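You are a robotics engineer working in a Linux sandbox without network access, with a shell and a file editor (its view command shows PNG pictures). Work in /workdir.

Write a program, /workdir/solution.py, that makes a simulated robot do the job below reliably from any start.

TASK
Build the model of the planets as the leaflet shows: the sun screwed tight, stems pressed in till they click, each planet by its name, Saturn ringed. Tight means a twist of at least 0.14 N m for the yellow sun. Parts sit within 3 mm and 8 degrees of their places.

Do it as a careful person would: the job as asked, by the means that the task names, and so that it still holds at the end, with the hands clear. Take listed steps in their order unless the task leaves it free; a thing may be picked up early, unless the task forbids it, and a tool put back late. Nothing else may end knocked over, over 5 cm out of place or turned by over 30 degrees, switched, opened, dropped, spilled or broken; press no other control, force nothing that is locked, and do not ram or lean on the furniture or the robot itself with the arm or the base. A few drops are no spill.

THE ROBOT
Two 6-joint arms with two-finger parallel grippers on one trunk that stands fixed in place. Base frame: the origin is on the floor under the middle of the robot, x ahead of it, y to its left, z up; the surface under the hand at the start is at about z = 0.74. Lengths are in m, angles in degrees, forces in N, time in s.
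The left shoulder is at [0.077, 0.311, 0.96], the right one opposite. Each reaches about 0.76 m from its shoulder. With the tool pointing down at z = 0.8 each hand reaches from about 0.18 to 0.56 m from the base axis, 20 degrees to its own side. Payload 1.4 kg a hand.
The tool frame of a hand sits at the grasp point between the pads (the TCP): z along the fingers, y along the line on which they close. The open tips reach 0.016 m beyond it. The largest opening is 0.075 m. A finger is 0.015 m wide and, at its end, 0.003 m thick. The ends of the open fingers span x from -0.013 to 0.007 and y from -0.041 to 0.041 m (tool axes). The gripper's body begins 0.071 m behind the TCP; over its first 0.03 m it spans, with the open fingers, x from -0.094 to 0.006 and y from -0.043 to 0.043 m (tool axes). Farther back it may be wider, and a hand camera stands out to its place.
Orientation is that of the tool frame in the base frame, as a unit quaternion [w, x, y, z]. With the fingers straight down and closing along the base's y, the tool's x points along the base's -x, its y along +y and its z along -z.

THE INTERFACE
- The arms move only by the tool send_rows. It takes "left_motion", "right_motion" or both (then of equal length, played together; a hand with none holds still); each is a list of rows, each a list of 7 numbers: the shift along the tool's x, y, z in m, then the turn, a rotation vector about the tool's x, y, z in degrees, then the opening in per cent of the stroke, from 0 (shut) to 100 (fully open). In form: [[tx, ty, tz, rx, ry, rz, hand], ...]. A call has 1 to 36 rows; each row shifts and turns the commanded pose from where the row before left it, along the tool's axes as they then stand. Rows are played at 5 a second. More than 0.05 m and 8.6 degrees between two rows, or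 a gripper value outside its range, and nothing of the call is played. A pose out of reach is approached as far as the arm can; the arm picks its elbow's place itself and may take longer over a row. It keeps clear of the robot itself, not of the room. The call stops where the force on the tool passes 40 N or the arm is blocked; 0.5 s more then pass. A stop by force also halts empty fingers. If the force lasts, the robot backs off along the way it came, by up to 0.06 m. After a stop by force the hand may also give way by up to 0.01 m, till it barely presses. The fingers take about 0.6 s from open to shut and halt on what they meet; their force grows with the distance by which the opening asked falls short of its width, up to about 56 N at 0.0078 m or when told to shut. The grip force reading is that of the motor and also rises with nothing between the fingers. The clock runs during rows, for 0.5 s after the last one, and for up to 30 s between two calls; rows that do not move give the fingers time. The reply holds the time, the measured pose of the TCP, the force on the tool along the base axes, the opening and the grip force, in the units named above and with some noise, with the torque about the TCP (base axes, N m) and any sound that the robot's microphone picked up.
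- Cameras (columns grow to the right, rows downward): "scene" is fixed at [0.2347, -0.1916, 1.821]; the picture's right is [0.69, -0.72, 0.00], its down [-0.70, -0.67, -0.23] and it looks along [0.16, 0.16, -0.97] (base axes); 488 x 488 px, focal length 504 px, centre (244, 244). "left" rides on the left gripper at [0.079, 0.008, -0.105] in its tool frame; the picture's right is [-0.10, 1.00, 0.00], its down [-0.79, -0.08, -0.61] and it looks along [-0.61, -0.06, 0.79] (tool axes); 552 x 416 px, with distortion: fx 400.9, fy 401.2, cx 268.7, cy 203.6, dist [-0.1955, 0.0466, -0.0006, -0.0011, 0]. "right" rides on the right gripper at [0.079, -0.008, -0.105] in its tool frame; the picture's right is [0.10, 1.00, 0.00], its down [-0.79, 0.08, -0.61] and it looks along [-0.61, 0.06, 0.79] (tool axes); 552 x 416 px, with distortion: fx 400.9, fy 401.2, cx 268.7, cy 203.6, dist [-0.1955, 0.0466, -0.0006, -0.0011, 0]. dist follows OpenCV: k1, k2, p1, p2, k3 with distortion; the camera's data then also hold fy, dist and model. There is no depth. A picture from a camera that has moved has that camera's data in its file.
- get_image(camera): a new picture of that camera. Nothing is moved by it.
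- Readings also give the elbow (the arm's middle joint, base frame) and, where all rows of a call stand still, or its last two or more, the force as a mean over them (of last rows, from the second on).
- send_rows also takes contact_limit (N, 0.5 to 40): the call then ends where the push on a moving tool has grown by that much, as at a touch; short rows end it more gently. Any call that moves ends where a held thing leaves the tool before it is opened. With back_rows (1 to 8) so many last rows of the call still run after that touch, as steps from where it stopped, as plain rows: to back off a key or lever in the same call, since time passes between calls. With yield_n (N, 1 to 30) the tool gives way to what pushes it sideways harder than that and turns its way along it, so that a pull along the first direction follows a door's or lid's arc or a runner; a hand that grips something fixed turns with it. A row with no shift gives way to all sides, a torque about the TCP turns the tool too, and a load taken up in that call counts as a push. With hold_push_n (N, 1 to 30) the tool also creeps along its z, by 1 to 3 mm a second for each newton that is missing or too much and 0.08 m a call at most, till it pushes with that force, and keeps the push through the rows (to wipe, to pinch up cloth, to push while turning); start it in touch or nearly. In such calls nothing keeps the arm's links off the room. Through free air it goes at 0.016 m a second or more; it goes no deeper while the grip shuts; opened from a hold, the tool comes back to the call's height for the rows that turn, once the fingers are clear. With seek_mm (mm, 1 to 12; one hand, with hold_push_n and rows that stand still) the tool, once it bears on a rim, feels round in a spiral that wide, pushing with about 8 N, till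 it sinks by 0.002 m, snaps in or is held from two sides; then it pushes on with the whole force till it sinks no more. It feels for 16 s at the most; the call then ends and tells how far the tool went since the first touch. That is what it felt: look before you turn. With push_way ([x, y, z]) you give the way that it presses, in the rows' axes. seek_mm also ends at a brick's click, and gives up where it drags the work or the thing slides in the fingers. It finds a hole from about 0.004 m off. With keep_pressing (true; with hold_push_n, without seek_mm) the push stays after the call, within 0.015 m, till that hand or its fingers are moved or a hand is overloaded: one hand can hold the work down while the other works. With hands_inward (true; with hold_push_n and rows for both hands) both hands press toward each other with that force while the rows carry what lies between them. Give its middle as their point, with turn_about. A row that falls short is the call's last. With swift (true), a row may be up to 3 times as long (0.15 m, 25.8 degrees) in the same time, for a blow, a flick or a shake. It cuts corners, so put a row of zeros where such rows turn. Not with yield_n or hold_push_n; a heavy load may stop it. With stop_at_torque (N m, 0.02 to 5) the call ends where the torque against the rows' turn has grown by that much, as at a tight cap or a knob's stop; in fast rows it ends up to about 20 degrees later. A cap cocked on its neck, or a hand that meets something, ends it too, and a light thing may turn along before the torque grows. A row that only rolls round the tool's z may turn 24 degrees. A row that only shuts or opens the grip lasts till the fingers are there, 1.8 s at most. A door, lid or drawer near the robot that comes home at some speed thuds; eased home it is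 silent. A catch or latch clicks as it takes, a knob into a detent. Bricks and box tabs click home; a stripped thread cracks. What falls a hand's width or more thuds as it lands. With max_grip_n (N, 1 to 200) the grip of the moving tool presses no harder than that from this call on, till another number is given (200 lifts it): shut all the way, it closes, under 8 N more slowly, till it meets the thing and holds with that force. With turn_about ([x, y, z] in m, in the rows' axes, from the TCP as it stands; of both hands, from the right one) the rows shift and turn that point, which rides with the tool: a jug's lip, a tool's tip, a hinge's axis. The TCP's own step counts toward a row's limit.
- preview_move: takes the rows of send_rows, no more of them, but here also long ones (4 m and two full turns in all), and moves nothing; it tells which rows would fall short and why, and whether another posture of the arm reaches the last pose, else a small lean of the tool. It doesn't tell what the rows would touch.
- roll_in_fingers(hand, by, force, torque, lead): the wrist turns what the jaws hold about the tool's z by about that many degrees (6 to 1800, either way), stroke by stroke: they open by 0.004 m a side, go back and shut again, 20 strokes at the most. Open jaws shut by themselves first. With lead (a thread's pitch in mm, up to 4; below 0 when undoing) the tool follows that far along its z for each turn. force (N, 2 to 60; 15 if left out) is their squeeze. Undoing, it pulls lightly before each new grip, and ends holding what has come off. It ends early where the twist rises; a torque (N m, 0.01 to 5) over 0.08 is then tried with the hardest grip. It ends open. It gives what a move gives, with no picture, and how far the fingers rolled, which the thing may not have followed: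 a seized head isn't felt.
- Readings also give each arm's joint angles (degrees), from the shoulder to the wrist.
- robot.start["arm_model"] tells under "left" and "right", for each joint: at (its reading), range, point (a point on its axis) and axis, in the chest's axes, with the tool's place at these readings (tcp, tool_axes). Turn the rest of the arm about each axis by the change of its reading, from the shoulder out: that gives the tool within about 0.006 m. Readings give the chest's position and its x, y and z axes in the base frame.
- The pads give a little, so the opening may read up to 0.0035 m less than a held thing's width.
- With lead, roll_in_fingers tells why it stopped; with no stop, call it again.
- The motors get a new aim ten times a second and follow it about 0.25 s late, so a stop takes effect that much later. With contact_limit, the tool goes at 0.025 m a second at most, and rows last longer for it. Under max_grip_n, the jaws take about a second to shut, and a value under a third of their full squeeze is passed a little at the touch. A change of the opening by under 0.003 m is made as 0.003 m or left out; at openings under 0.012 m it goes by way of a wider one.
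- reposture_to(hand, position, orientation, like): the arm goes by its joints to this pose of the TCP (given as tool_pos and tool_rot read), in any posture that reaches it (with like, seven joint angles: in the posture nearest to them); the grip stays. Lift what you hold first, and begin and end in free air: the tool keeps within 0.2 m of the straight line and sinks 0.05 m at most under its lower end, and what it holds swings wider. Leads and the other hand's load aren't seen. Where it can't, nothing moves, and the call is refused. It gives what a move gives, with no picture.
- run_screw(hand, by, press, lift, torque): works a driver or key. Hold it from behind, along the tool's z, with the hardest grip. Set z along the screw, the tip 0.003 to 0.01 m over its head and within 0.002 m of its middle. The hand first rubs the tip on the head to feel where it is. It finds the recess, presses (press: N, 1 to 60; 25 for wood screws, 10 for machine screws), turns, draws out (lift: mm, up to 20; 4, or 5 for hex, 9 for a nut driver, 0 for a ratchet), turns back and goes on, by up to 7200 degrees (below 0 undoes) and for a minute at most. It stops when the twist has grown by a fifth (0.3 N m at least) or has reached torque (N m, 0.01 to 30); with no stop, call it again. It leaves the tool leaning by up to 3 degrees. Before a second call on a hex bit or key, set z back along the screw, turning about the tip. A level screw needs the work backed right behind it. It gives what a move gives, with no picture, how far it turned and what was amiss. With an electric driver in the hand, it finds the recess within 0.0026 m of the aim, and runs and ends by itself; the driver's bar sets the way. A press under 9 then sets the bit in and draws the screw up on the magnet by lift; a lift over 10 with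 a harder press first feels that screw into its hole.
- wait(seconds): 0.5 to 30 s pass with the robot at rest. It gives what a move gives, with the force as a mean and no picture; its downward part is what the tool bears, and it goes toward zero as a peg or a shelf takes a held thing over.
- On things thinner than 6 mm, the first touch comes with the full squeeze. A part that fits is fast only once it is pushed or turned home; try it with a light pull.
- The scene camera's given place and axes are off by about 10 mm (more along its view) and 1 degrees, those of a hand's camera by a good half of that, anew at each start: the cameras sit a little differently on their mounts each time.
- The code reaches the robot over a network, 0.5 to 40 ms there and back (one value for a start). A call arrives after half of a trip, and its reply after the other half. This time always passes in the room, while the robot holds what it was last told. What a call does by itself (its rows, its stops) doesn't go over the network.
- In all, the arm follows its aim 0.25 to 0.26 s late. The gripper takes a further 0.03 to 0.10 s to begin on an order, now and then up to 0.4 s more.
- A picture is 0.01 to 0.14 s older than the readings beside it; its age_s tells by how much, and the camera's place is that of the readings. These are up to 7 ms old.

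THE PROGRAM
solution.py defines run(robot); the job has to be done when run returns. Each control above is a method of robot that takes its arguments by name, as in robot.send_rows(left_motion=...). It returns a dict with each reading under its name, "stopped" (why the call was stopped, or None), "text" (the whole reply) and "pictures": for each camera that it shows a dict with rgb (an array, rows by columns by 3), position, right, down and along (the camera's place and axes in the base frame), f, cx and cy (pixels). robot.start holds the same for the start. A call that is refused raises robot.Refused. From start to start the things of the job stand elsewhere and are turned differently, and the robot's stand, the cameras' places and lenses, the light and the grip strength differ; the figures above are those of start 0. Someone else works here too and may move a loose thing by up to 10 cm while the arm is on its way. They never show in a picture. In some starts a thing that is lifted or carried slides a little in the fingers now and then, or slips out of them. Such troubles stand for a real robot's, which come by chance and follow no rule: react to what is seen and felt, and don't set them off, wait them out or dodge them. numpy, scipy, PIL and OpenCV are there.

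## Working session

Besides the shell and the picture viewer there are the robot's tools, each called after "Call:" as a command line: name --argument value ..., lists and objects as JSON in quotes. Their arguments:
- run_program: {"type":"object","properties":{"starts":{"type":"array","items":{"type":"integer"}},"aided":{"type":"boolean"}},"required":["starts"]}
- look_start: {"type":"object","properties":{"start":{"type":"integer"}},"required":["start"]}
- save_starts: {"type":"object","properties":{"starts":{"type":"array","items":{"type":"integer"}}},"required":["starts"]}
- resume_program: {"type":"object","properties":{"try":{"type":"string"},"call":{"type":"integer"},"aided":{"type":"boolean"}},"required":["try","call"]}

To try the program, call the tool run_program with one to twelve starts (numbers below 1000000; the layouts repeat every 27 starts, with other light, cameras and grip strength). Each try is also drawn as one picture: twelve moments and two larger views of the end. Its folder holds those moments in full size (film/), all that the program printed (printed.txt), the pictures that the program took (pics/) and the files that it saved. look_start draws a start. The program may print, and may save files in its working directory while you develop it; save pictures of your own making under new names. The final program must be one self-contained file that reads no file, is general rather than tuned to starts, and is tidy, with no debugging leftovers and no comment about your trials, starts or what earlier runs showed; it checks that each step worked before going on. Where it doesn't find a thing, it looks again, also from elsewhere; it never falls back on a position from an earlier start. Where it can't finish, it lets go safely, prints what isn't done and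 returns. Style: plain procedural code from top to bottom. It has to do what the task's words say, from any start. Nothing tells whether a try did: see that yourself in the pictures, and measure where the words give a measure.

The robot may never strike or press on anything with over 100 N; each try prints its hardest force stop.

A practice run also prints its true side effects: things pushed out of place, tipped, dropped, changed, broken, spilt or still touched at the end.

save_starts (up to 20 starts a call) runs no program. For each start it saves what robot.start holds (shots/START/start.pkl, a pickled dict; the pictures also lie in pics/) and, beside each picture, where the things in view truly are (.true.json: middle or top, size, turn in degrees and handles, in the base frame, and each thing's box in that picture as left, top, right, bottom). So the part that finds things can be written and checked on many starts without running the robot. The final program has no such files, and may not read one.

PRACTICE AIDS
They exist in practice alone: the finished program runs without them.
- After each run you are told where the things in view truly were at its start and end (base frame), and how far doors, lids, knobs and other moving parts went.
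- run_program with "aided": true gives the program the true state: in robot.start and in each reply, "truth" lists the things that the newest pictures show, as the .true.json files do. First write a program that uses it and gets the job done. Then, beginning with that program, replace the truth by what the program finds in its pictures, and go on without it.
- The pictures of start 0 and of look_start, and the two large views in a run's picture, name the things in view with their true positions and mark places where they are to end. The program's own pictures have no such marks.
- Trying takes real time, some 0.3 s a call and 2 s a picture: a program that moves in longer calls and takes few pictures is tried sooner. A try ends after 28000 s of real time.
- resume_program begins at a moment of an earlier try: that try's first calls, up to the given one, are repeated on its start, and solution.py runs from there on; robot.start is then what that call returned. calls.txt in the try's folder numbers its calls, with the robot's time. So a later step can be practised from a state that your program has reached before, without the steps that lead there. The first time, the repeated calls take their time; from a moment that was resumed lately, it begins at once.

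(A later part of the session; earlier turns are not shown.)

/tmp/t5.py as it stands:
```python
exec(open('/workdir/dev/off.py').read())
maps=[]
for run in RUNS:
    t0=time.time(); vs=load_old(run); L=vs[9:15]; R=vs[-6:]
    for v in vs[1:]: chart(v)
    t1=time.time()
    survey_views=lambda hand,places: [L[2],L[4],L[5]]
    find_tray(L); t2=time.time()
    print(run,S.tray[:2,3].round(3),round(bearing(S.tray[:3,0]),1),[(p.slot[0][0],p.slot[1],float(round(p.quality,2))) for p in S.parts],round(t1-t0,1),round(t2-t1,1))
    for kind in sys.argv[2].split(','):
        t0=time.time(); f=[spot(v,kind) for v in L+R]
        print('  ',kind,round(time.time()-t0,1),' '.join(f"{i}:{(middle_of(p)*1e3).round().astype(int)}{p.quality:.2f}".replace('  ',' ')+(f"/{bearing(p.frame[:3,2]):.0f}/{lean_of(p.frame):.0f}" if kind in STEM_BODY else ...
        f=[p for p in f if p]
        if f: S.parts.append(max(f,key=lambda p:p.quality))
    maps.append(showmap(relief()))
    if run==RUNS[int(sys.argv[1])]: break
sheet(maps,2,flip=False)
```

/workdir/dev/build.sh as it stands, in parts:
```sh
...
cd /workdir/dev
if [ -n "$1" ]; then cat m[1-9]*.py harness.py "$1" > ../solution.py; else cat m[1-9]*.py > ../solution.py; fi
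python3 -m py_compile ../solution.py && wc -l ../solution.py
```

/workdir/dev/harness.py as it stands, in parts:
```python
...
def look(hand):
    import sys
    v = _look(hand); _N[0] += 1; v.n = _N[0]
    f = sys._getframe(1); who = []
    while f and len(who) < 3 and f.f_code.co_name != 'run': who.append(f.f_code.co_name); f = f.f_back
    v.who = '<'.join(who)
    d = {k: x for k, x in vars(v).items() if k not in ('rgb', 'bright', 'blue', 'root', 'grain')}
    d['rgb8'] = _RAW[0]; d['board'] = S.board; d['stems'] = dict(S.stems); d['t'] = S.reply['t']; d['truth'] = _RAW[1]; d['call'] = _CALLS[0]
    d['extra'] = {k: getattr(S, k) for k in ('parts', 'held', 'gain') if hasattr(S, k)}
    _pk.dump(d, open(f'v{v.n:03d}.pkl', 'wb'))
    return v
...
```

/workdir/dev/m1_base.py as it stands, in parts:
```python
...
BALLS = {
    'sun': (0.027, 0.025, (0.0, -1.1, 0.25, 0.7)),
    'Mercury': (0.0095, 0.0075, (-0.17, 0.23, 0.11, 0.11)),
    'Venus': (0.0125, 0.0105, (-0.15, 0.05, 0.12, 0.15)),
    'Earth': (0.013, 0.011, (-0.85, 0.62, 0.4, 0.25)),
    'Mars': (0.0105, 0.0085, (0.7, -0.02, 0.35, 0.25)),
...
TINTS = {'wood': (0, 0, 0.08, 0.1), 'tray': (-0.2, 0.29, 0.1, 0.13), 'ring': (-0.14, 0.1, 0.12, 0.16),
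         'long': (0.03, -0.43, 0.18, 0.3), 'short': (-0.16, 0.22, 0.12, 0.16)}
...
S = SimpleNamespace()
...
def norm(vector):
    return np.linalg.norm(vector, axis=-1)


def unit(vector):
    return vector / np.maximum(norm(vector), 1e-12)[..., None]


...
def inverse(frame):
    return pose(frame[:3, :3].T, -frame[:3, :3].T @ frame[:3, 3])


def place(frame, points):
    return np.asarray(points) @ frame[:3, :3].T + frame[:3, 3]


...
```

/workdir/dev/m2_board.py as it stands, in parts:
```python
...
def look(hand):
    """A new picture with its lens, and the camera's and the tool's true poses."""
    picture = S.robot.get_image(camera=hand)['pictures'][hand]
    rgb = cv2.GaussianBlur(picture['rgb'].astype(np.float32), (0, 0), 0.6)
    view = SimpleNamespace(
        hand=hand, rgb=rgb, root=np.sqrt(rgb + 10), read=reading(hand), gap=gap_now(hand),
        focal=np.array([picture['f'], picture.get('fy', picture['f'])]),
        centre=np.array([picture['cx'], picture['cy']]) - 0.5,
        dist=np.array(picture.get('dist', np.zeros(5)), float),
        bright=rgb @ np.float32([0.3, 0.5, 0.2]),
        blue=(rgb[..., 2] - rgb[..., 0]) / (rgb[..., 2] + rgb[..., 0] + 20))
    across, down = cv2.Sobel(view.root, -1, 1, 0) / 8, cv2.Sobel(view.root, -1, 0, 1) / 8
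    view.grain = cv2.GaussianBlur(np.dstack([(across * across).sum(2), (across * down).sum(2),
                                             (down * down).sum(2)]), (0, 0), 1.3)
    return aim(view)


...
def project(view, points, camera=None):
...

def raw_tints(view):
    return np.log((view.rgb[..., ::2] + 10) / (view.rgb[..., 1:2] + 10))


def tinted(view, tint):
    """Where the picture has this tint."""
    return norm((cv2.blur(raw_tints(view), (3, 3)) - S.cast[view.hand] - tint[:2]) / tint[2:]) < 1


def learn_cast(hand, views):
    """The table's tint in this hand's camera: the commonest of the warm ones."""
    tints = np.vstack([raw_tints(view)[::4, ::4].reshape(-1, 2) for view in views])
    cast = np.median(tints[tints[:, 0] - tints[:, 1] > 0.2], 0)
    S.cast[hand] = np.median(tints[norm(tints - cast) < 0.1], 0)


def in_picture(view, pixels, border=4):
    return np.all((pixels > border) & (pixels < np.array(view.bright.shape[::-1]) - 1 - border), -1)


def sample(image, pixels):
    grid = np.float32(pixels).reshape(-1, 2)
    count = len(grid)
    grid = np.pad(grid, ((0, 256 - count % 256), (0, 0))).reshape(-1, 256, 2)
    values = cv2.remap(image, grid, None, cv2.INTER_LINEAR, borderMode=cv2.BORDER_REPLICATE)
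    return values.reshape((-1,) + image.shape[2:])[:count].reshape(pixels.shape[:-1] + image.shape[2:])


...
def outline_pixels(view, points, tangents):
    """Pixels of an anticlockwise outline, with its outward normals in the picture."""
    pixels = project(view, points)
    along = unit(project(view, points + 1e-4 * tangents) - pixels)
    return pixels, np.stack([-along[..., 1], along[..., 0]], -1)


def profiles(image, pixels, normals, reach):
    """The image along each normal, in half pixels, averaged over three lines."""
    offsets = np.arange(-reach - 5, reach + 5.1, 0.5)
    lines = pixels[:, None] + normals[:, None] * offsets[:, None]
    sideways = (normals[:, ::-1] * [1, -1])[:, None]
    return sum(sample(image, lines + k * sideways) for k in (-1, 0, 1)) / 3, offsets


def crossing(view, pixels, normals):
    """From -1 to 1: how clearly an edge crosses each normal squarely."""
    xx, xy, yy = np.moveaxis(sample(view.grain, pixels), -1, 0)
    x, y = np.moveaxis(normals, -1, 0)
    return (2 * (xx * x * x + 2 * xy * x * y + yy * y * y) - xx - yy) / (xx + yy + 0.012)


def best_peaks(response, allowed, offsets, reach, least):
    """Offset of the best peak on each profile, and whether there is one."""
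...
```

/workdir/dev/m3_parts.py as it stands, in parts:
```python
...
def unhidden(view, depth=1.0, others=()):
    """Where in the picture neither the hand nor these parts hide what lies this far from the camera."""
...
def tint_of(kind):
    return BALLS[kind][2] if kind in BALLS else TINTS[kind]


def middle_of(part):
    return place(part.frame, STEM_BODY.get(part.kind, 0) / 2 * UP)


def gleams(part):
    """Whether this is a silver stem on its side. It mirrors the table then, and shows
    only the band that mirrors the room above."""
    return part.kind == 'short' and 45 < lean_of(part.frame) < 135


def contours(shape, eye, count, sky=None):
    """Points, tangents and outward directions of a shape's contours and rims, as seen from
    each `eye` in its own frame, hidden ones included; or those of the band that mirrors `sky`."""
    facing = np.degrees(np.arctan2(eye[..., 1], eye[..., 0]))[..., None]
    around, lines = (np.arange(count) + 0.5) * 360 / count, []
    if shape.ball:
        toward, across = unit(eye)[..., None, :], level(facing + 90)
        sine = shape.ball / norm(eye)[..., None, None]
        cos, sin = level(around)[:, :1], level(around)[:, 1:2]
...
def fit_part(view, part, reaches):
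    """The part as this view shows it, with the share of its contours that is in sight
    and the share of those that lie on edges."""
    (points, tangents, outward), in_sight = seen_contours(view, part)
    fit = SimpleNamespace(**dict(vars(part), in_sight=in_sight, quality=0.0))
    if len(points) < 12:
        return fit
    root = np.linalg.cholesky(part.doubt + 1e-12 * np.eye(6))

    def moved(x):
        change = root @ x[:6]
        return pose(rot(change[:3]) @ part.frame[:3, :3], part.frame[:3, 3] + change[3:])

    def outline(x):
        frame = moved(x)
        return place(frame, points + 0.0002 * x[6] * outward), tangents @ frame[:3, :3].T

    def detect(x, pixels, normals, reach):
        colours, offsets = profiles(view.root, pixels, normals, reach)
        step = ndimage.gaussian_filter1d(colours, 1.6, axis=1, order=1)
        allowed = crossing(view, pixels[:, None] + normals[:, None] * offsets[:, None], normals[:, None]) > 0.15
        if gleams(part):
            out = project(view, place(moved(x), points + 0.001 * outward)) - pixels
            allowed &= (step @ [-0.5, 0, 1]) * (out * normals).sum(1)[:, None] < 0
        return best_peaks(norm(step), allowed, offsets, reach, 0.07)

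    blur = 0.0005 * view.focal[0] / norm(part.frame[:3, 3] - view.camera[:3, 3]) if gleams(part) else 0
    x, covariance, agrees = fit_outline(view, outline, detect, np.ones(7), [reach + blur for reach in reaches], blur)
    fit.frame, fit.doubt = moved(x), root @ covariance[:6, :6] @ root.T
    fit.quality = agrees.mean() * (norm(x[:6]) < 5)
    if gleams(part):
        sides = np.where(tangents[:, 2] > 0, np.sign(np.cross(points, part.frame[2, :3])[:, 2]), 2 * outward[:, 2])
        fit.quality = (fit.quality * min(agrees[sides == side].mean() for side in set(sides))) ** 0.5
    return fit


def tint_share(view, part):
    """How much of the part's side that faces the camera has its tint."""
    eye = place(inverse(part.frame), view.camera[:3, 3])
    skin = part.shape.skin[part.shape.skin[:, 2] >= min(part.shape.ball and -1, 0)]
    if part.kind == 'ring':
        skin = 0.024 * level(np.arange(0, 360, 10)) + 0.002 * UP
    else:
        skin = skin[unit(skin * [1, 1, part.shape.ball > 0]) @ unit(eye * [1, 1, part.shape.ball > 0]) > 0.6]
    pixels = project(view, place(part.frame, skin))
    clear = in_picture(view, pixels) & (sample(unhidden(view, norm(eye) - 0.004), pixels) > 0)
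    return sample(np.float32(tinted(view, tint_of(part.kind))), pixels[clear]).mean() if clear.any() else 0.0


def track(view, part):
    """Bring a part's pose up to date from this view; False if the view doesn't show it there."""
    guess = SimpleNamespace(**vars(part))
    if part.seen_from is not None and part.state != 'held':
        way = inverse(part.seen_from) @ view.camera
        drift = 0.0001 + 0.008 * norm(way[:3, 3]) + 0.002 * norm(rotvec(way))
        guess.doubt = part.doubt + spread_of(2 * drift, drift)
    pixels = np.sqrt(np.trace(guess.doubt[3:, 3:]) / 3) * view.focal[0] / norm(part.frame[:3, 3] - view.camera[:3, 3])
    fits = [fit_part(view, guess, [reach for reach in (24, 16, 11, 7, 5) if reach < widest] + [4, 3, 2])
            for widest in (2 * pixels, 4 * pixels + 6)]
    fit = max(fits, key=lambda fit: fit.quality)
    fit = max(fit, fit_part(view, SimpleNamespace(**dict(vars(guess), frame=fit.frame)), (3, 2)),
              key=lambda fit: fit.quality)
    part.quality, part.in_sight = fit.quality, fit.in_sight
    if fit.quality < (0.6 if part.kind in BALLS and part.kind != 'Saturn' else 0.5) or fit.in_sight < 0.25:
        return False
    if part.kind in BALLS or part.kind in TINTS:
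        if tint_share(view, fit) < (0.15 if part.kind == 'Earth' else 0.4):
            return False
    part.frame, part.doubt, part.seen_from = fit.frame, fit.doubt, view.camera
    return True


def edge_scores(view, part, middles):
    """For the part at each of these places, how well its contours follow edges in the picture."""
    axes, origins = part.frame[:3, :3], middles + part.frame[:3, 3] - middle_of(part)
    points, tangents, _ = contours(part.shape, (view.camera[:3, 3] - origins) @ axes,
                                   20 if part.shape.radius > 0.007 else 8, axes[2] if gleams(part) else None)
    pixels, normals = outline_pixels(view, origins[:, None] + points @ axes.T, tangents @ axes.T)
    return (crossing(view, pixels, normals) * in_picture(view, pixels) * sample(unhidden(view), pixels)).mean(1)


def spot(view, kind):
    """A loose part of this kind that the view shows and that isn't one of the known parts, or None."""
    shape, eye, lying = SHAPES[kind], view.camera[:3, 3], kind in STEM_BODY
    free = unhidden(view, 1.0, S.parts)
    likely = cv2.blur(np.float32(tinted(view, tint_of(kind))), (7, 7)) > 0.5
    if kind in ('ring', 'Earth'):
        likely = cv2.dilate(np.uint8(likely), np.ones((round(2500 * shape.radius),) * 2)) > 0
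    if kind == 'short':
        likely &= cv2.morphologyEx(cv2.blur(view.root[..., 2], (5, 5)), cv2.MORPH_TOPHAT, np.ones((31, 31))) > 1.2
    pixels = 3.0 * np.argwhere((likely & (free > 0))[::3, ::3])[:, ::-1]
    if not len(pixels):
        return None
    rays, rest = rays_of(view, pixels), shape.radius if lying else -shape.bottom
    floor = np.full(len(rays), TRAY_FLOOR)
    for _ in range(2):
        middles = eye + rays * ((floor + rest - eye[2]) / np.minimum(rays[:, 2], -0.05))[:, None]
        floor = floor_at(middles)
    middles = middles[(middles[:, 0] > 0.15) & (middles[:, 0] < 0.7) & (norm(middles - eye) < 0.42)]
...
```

View /workdir/tmp/a.png

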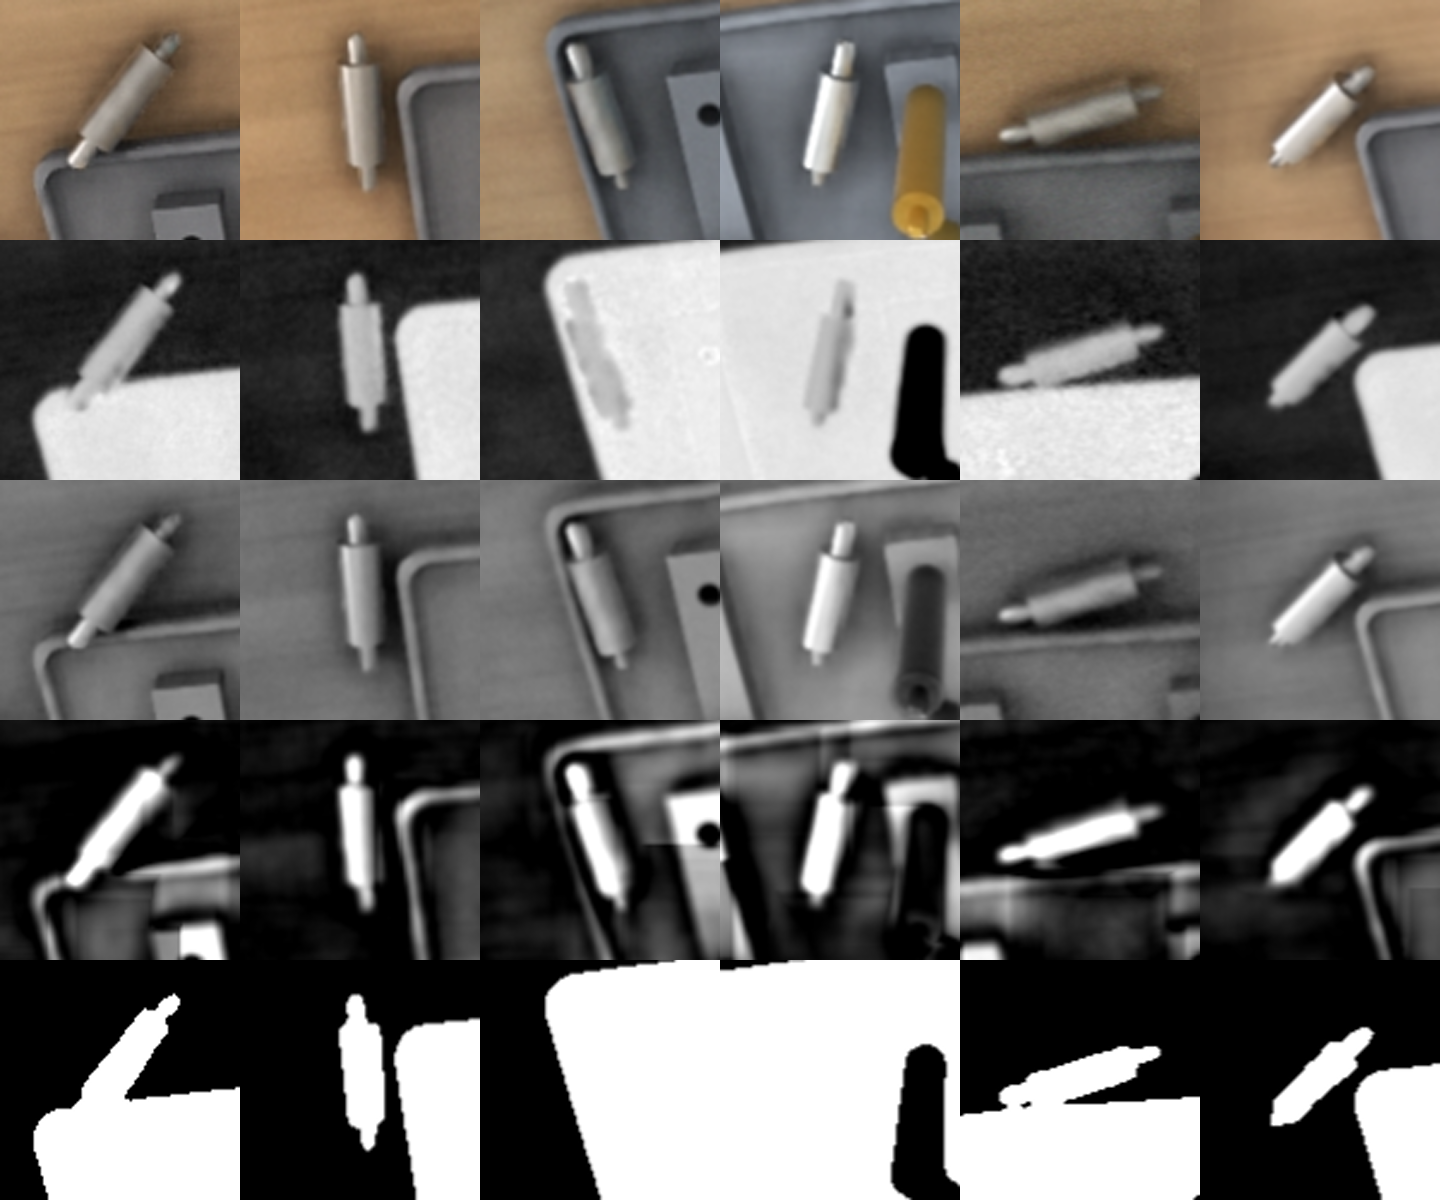

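```bash
cd /workdir/dev; python3 - <<'EOF'
s=open('m3_parts.py').read()
s=s.replace('''def contours(shape, eye, count, sky=None):''','''def silver(view):
    """From 0 to 1: where the picture has the tint of that band, which lies between the wood's and the tray's."""
    cool = (cv2.blur(raw_tints(view), (3, 3)) - S.cast[view.hand]) @ np.float32([-1, 1])
    tray = np.median(np.r_[cool[tinted(view, TINTS['tray']) & (unhidden(view) > 0)], np.full(2000, 0.49)])
    likeness = np.clip(np.minimum(cool / 0.3, (tray - cool) / 0.09), 0, 1)
    return cv2.morphologyEx(np.float32(likeness), cv2.MORPH_OPEN, np.ones((3, 3)))


def outward_signs(view, points, outward, normals):
    return np.sign(((project(view, points + 0.001 * outward) - project(view, points)) * normals).sum(-1))


def contours(shape, eye, count, sky=None):''')
a=s.index("        colours, offsets = profiles(view.root"); b=s.index("    blur = 0.0005")
s=s[:a]+'''        values, offsets = profiles(image, pixels, normals, reach)
        step = ndimage.gaussian_filter1d(values, 1.6, axis=1, order=1)
        if gleams(part):
            signs = outward_signs(view, place(part.frame, points), outward @ part.frame[:3, :3].T, normals)
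            return best_peaks(-step * signs[:, None], True, offsets, reach, 0.035)
        square = crossing(view, pixels[:, None] + normals[:, None] * offsets[:, None], normals[:, None])
        return best_peaks(norm(step), square > 0.15, offsets, reach, 0.07)

'''+s[b:]
s=s.replace('''    root = np.linalg.cholesky(part.doubt + 1e-12 * np.eye(6))
''','''    root = np.linalg.cholesky(part.doubt + 1e-12 * np.eye(6))
    image = silver(view) if gleams(part) else view.root
''')
a=s.index("def edge_scores("); b=s.index("def spot(")
s=s[:a]+'''def edge_scores(view, part, middles):
    """For the part at each of these places, how well its contours follow edges in the picture."""
    axes, origins = part.frame[:3, :3], middles + part.frame[:3, 3] - middle_of(part)
    points, tangents, outward = contours(part.shape, (view.camera[:3, 3] - origins) @ axes,
                                         20 if part.shape.radius > 0.007 else 8, axes[2] if gleams(part) else None)
    points = origins[:, None] + points @ axes.T
    pixels, normals = outline_pixels(view, points, tangents @ axes.T)
    if gleams(part):
        image, step = silver(view), 3 * normals * outward_signs(view, points, outward @ axes.T, normals)[..., None]
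        scores = sample(image, pixels - step) - sample(image, pixels + step)
    else:
        scores = crossing(view, pixels, normals)
    return (scores * in_picture(view, pixels) * sample(unhidden(view), pixels)).mean(1)


'''+s[b:]
s=s.replace('''        likely &= cv2.morphologyEx(cv2.blur(view.root[..., 2], (5, 5)), cv2.MORPH_TOPHAT, np.ones((31, 31))) > 1.2
''','''        likely = cv2.blur(silver(view), (7, 7)) > 0.6
''')
s=s.replace('''    if part.kind in BALLS or part.kind in TINTS:
        if tint_share(view, fit) < (0.15 if part.kind == 'Earth' else 0.4):
            return False''','''    if part.kind in BALLS and tint_share(view, fit) < (0.15 if part.kind == 'Earth' else 0.4):
        return False''')
a=s.index("def tint_share("); b=s.index("def track(")
s=s[:a]+'''def tint_share(view, ball):
    """How much of the ball's side that faces the camera has its tint."""
    eye = place(inverse(ball.frame), view.camera[:3, 3])
    pixels = project(view, place(ball.frame, ball.shape.skin[unit(ball.shape.skin) @ unit(eye) > 0.6]))
    clear = in_picture(view, pixels) & (sample(unhidden(view, norm(eye) - 0.004), pixels) > 0)
    return sample(np.float32(tinted(view, tint_of(ball.kind))), pixels)[clear].sum() / max(clear.sum(), 1)


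'''+s[b:]
open('m3_parts.py','w').write(s)
# cache the per-view maps
s=open('m3_parts.py').read()
s=s.replace('''    cool = (cv2.blur(raw_tints(view), (3, 3)) - S.cast[view.hand]) @ np.float32([-1, 1])''','''    cool = (view.tints - S.cast[view.hand]) @ np.float32([-1, 1])''')
open('m3_parts.py','w').write(s)
s=open('m2_board.py').read()
s=s.replace('''def raw_tints(view):
    return np.log((view.rgb[..., ::2] + 10) / (view.rgb[..., 1:2] + 10))


''','')
s=s.replace("norm((cv2.blur(raw_tints(view), (3, 3)) - S.cast[view.hand] - tint[:2]) / tint[2:]) < 1","norm((view.tints - np.float32(S.cast[view.hand] + tint[:2])) / np.float32(tint[2:])) < 1")
s=s.replace("raw_tints(view)[::4, ::4]","view.tints[::4, ::4]")
s=s.replace('''        bright=rgb @''','''        tints=cv2.blur(np.log((rgb[..., ::2] + 10) / (rgb[..., 1:2] + 10)), (3, 3)),
        bright=rgb @''')
open('m2_board.py','w').write(s)
s=open('harness.py').read()
s=s.replace("'root', 'grain')","'root', 'grain', 'tints')")
open('harness.py','w').write(s)
EOF
python3 /tmp/t5.py 6 sun,ring,short | grep -v -e sun -e ring | cut -c1-400 | sed 's/\[(.*//'
```

```text
009_start3 [0.55  0.361] -1.5 
   short 9.2 0:[393 314 752]0.61/-46/81 2:[397 313 749]0.72/131/99
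009_start14 [0.527 0.476] 0.5 
   short 10.2 0:[407 379 742]0.72/176/95 1:[397 379 753]0.70/176/89 2:[401 378 751]0.58/176/85
010_start5 [0.529 0.428] 0.7 
   short 10.3 2:[423 352 753]0.63/6/87
010_start16 [0.527 0.379] 1.5 
   short 10.1 0:[422 380 754]0.61/-21/89 2:[420 378 758]0.63/161/95
010_start20 [0.542 0.363] -1.6 
   short 9.0 1:[394 363 748]0.58/101/94 2:[393 362 748]0.81/101/90
010_start26 [0.541 0.471] -0.0 
   short 7.0 0:[403 374 744]0.72/-58/90 2:[401 375 751]0.64/122/93
010_start13 [0.538 0.188] 2.1 
   short 8.0 
```

```bash
cd /workdir/dev; python3 /tmp/t5.py 5 sun,ring,short,Mercury,Venus,Earth,Mars,Jupiter,Saturn,Uranus,Neptune,long | grep -v -e sun -e ring -e short | sed 's/\[(.*//; s/:\[[^]]*\]/:/g' | awk '{printf "%s |", $0} /long/{print ""}' | tr -s ' '
```

```text
009_start3 [0.55 0.361] -1.5 | Mercury 2.7 9:0.90 | Venus 1.0 7:0.96 8:1.00 11:1.00 | Earth 1.0 9:0.95 10:0.94 11:0.83 | Mars 1.0 7:1.00 8:1.00 9:1.00 10:1.00 11:1.00 | Jupiter 1.4 8:0.96 9:0.96 10:1.00 | Saturn 1.4 8:0.80 10:0.80 11:0.79 | Uranus 1.6 7:0.94 8:1.00 11:1.00 | Neptune 1.1 8:1.00 9:1.00 10:1.00 11:1.00 | long 1.9 |
009_start14 [0.527 0.476] 0.5 | Mercury 2.8 8:0.83 9:0.94 11:0.90 | Venus 1.2 6:0.98 8:1.00 | Earth 1.0 8:0.96 9:0.94 10:0.98 11:0.96 | Mars 1.0 6:1.00 8:1.00 9:1.00 10:1.00 11:1.00 | Jupiter 1.2 8:0.98 10:0.96 | Saturn 1.5 8:0.81 9:0.90 10:0.88 | Uranus 1.3 7:1.00 8:1.00 11:1.00 | Neptune 1.1 8:1.00 9:1.00 10:0.97 11:1.00 | long 0.7 |
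010_start5 [0.529 0.428] 0.7 | Mercury 2.7 8:0.81 9:0.92 | Venus 1.5 6:0.90 7:1.00 8:1.00 11:1.00 | Earth 1.1 8:0.98 9:0.90 10:0.92 11:0.88 | Mars 1.2 7:1.00 8:1.00 9:1.00 10:1.00 11:1.00 | Jupiter 1.3 8:0.92 9:0.98 10:1.00 | Saturn 1.3 8:0.87 9:0.78 10:0.90 11:0.81 | Uranus 1.7 7:1.00 8:1.00 11:1.00 | Neptune 1.0 8:1.00 9:1.00 10:1.00 | long 1.2 |
010_start16 [0.527 0.379] 1.5 | Mercury 2.7 9:0.98 11:0.81 | Venus 1.1 7:1.00 8:1.00 11:1.00 | Earth 1.0 9:0.92 10:0.92 11:0.94 | Mars 1.0 7:1.00 8:1.00 9:1.00 10:1.00 11:1.00 | Jupiter 1.0 8:0.94 9:0.94 10:1.00 | Saturn 1.7 8:0.77 10:0.92 11:0.82 | Uranus 2.1 7:0.98 8:1.00 11:1.00 | Neptune 1.1 8:1.00 9:1.00 10:1.00 11:1.00 | long 0.2 |
010_start20 [0.542 0.363] -1.6 | Mercury 2.6 9:0.94 | Venus 0.8 7:1.00 8:1.00 11:1.00 | Earth 0.9 8:0.86 9:0.98 10:0.94 11:0.88 | Mars 1.0 7:1.00 8:1.00 9:1.00 10:1.00 11:1.00 | Jupiter 1.2 8:0.94 9:1.00 10:0.98 | Saturn 1.6 8:0.81 10:0.90 11:0.73 | Uranus 1.6 7:0.96 8:1.00 11:1.00 | Neptune 1.0 8:1.00 9:1.00 10:1.00 11:1.00 | long 0.6 |
010_start26 [0.541 0.471] -0.0 | Mercury 2.6 9:0.92 11:0.81 | Venus 1.0 7:0.94 8:1.00 11:1.00 | Earth 0.8 9:0.96 10:0.92 11:0.90 | Mars 1.0 7:1.00 8:1.00 9:1.00 10:1.00 11:1.00 | Jupiter 1.0 8:0.94 9:0.98 10:0.98 | Saturn 1.1 10:0.89 11:0.77 | Uranus 1.5 7:0.98 8:1.00 11:1.00 | Neptune 1.1 8:0.96 9:1.00 10:1.00 11:1.00 | long 0.6 |
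```

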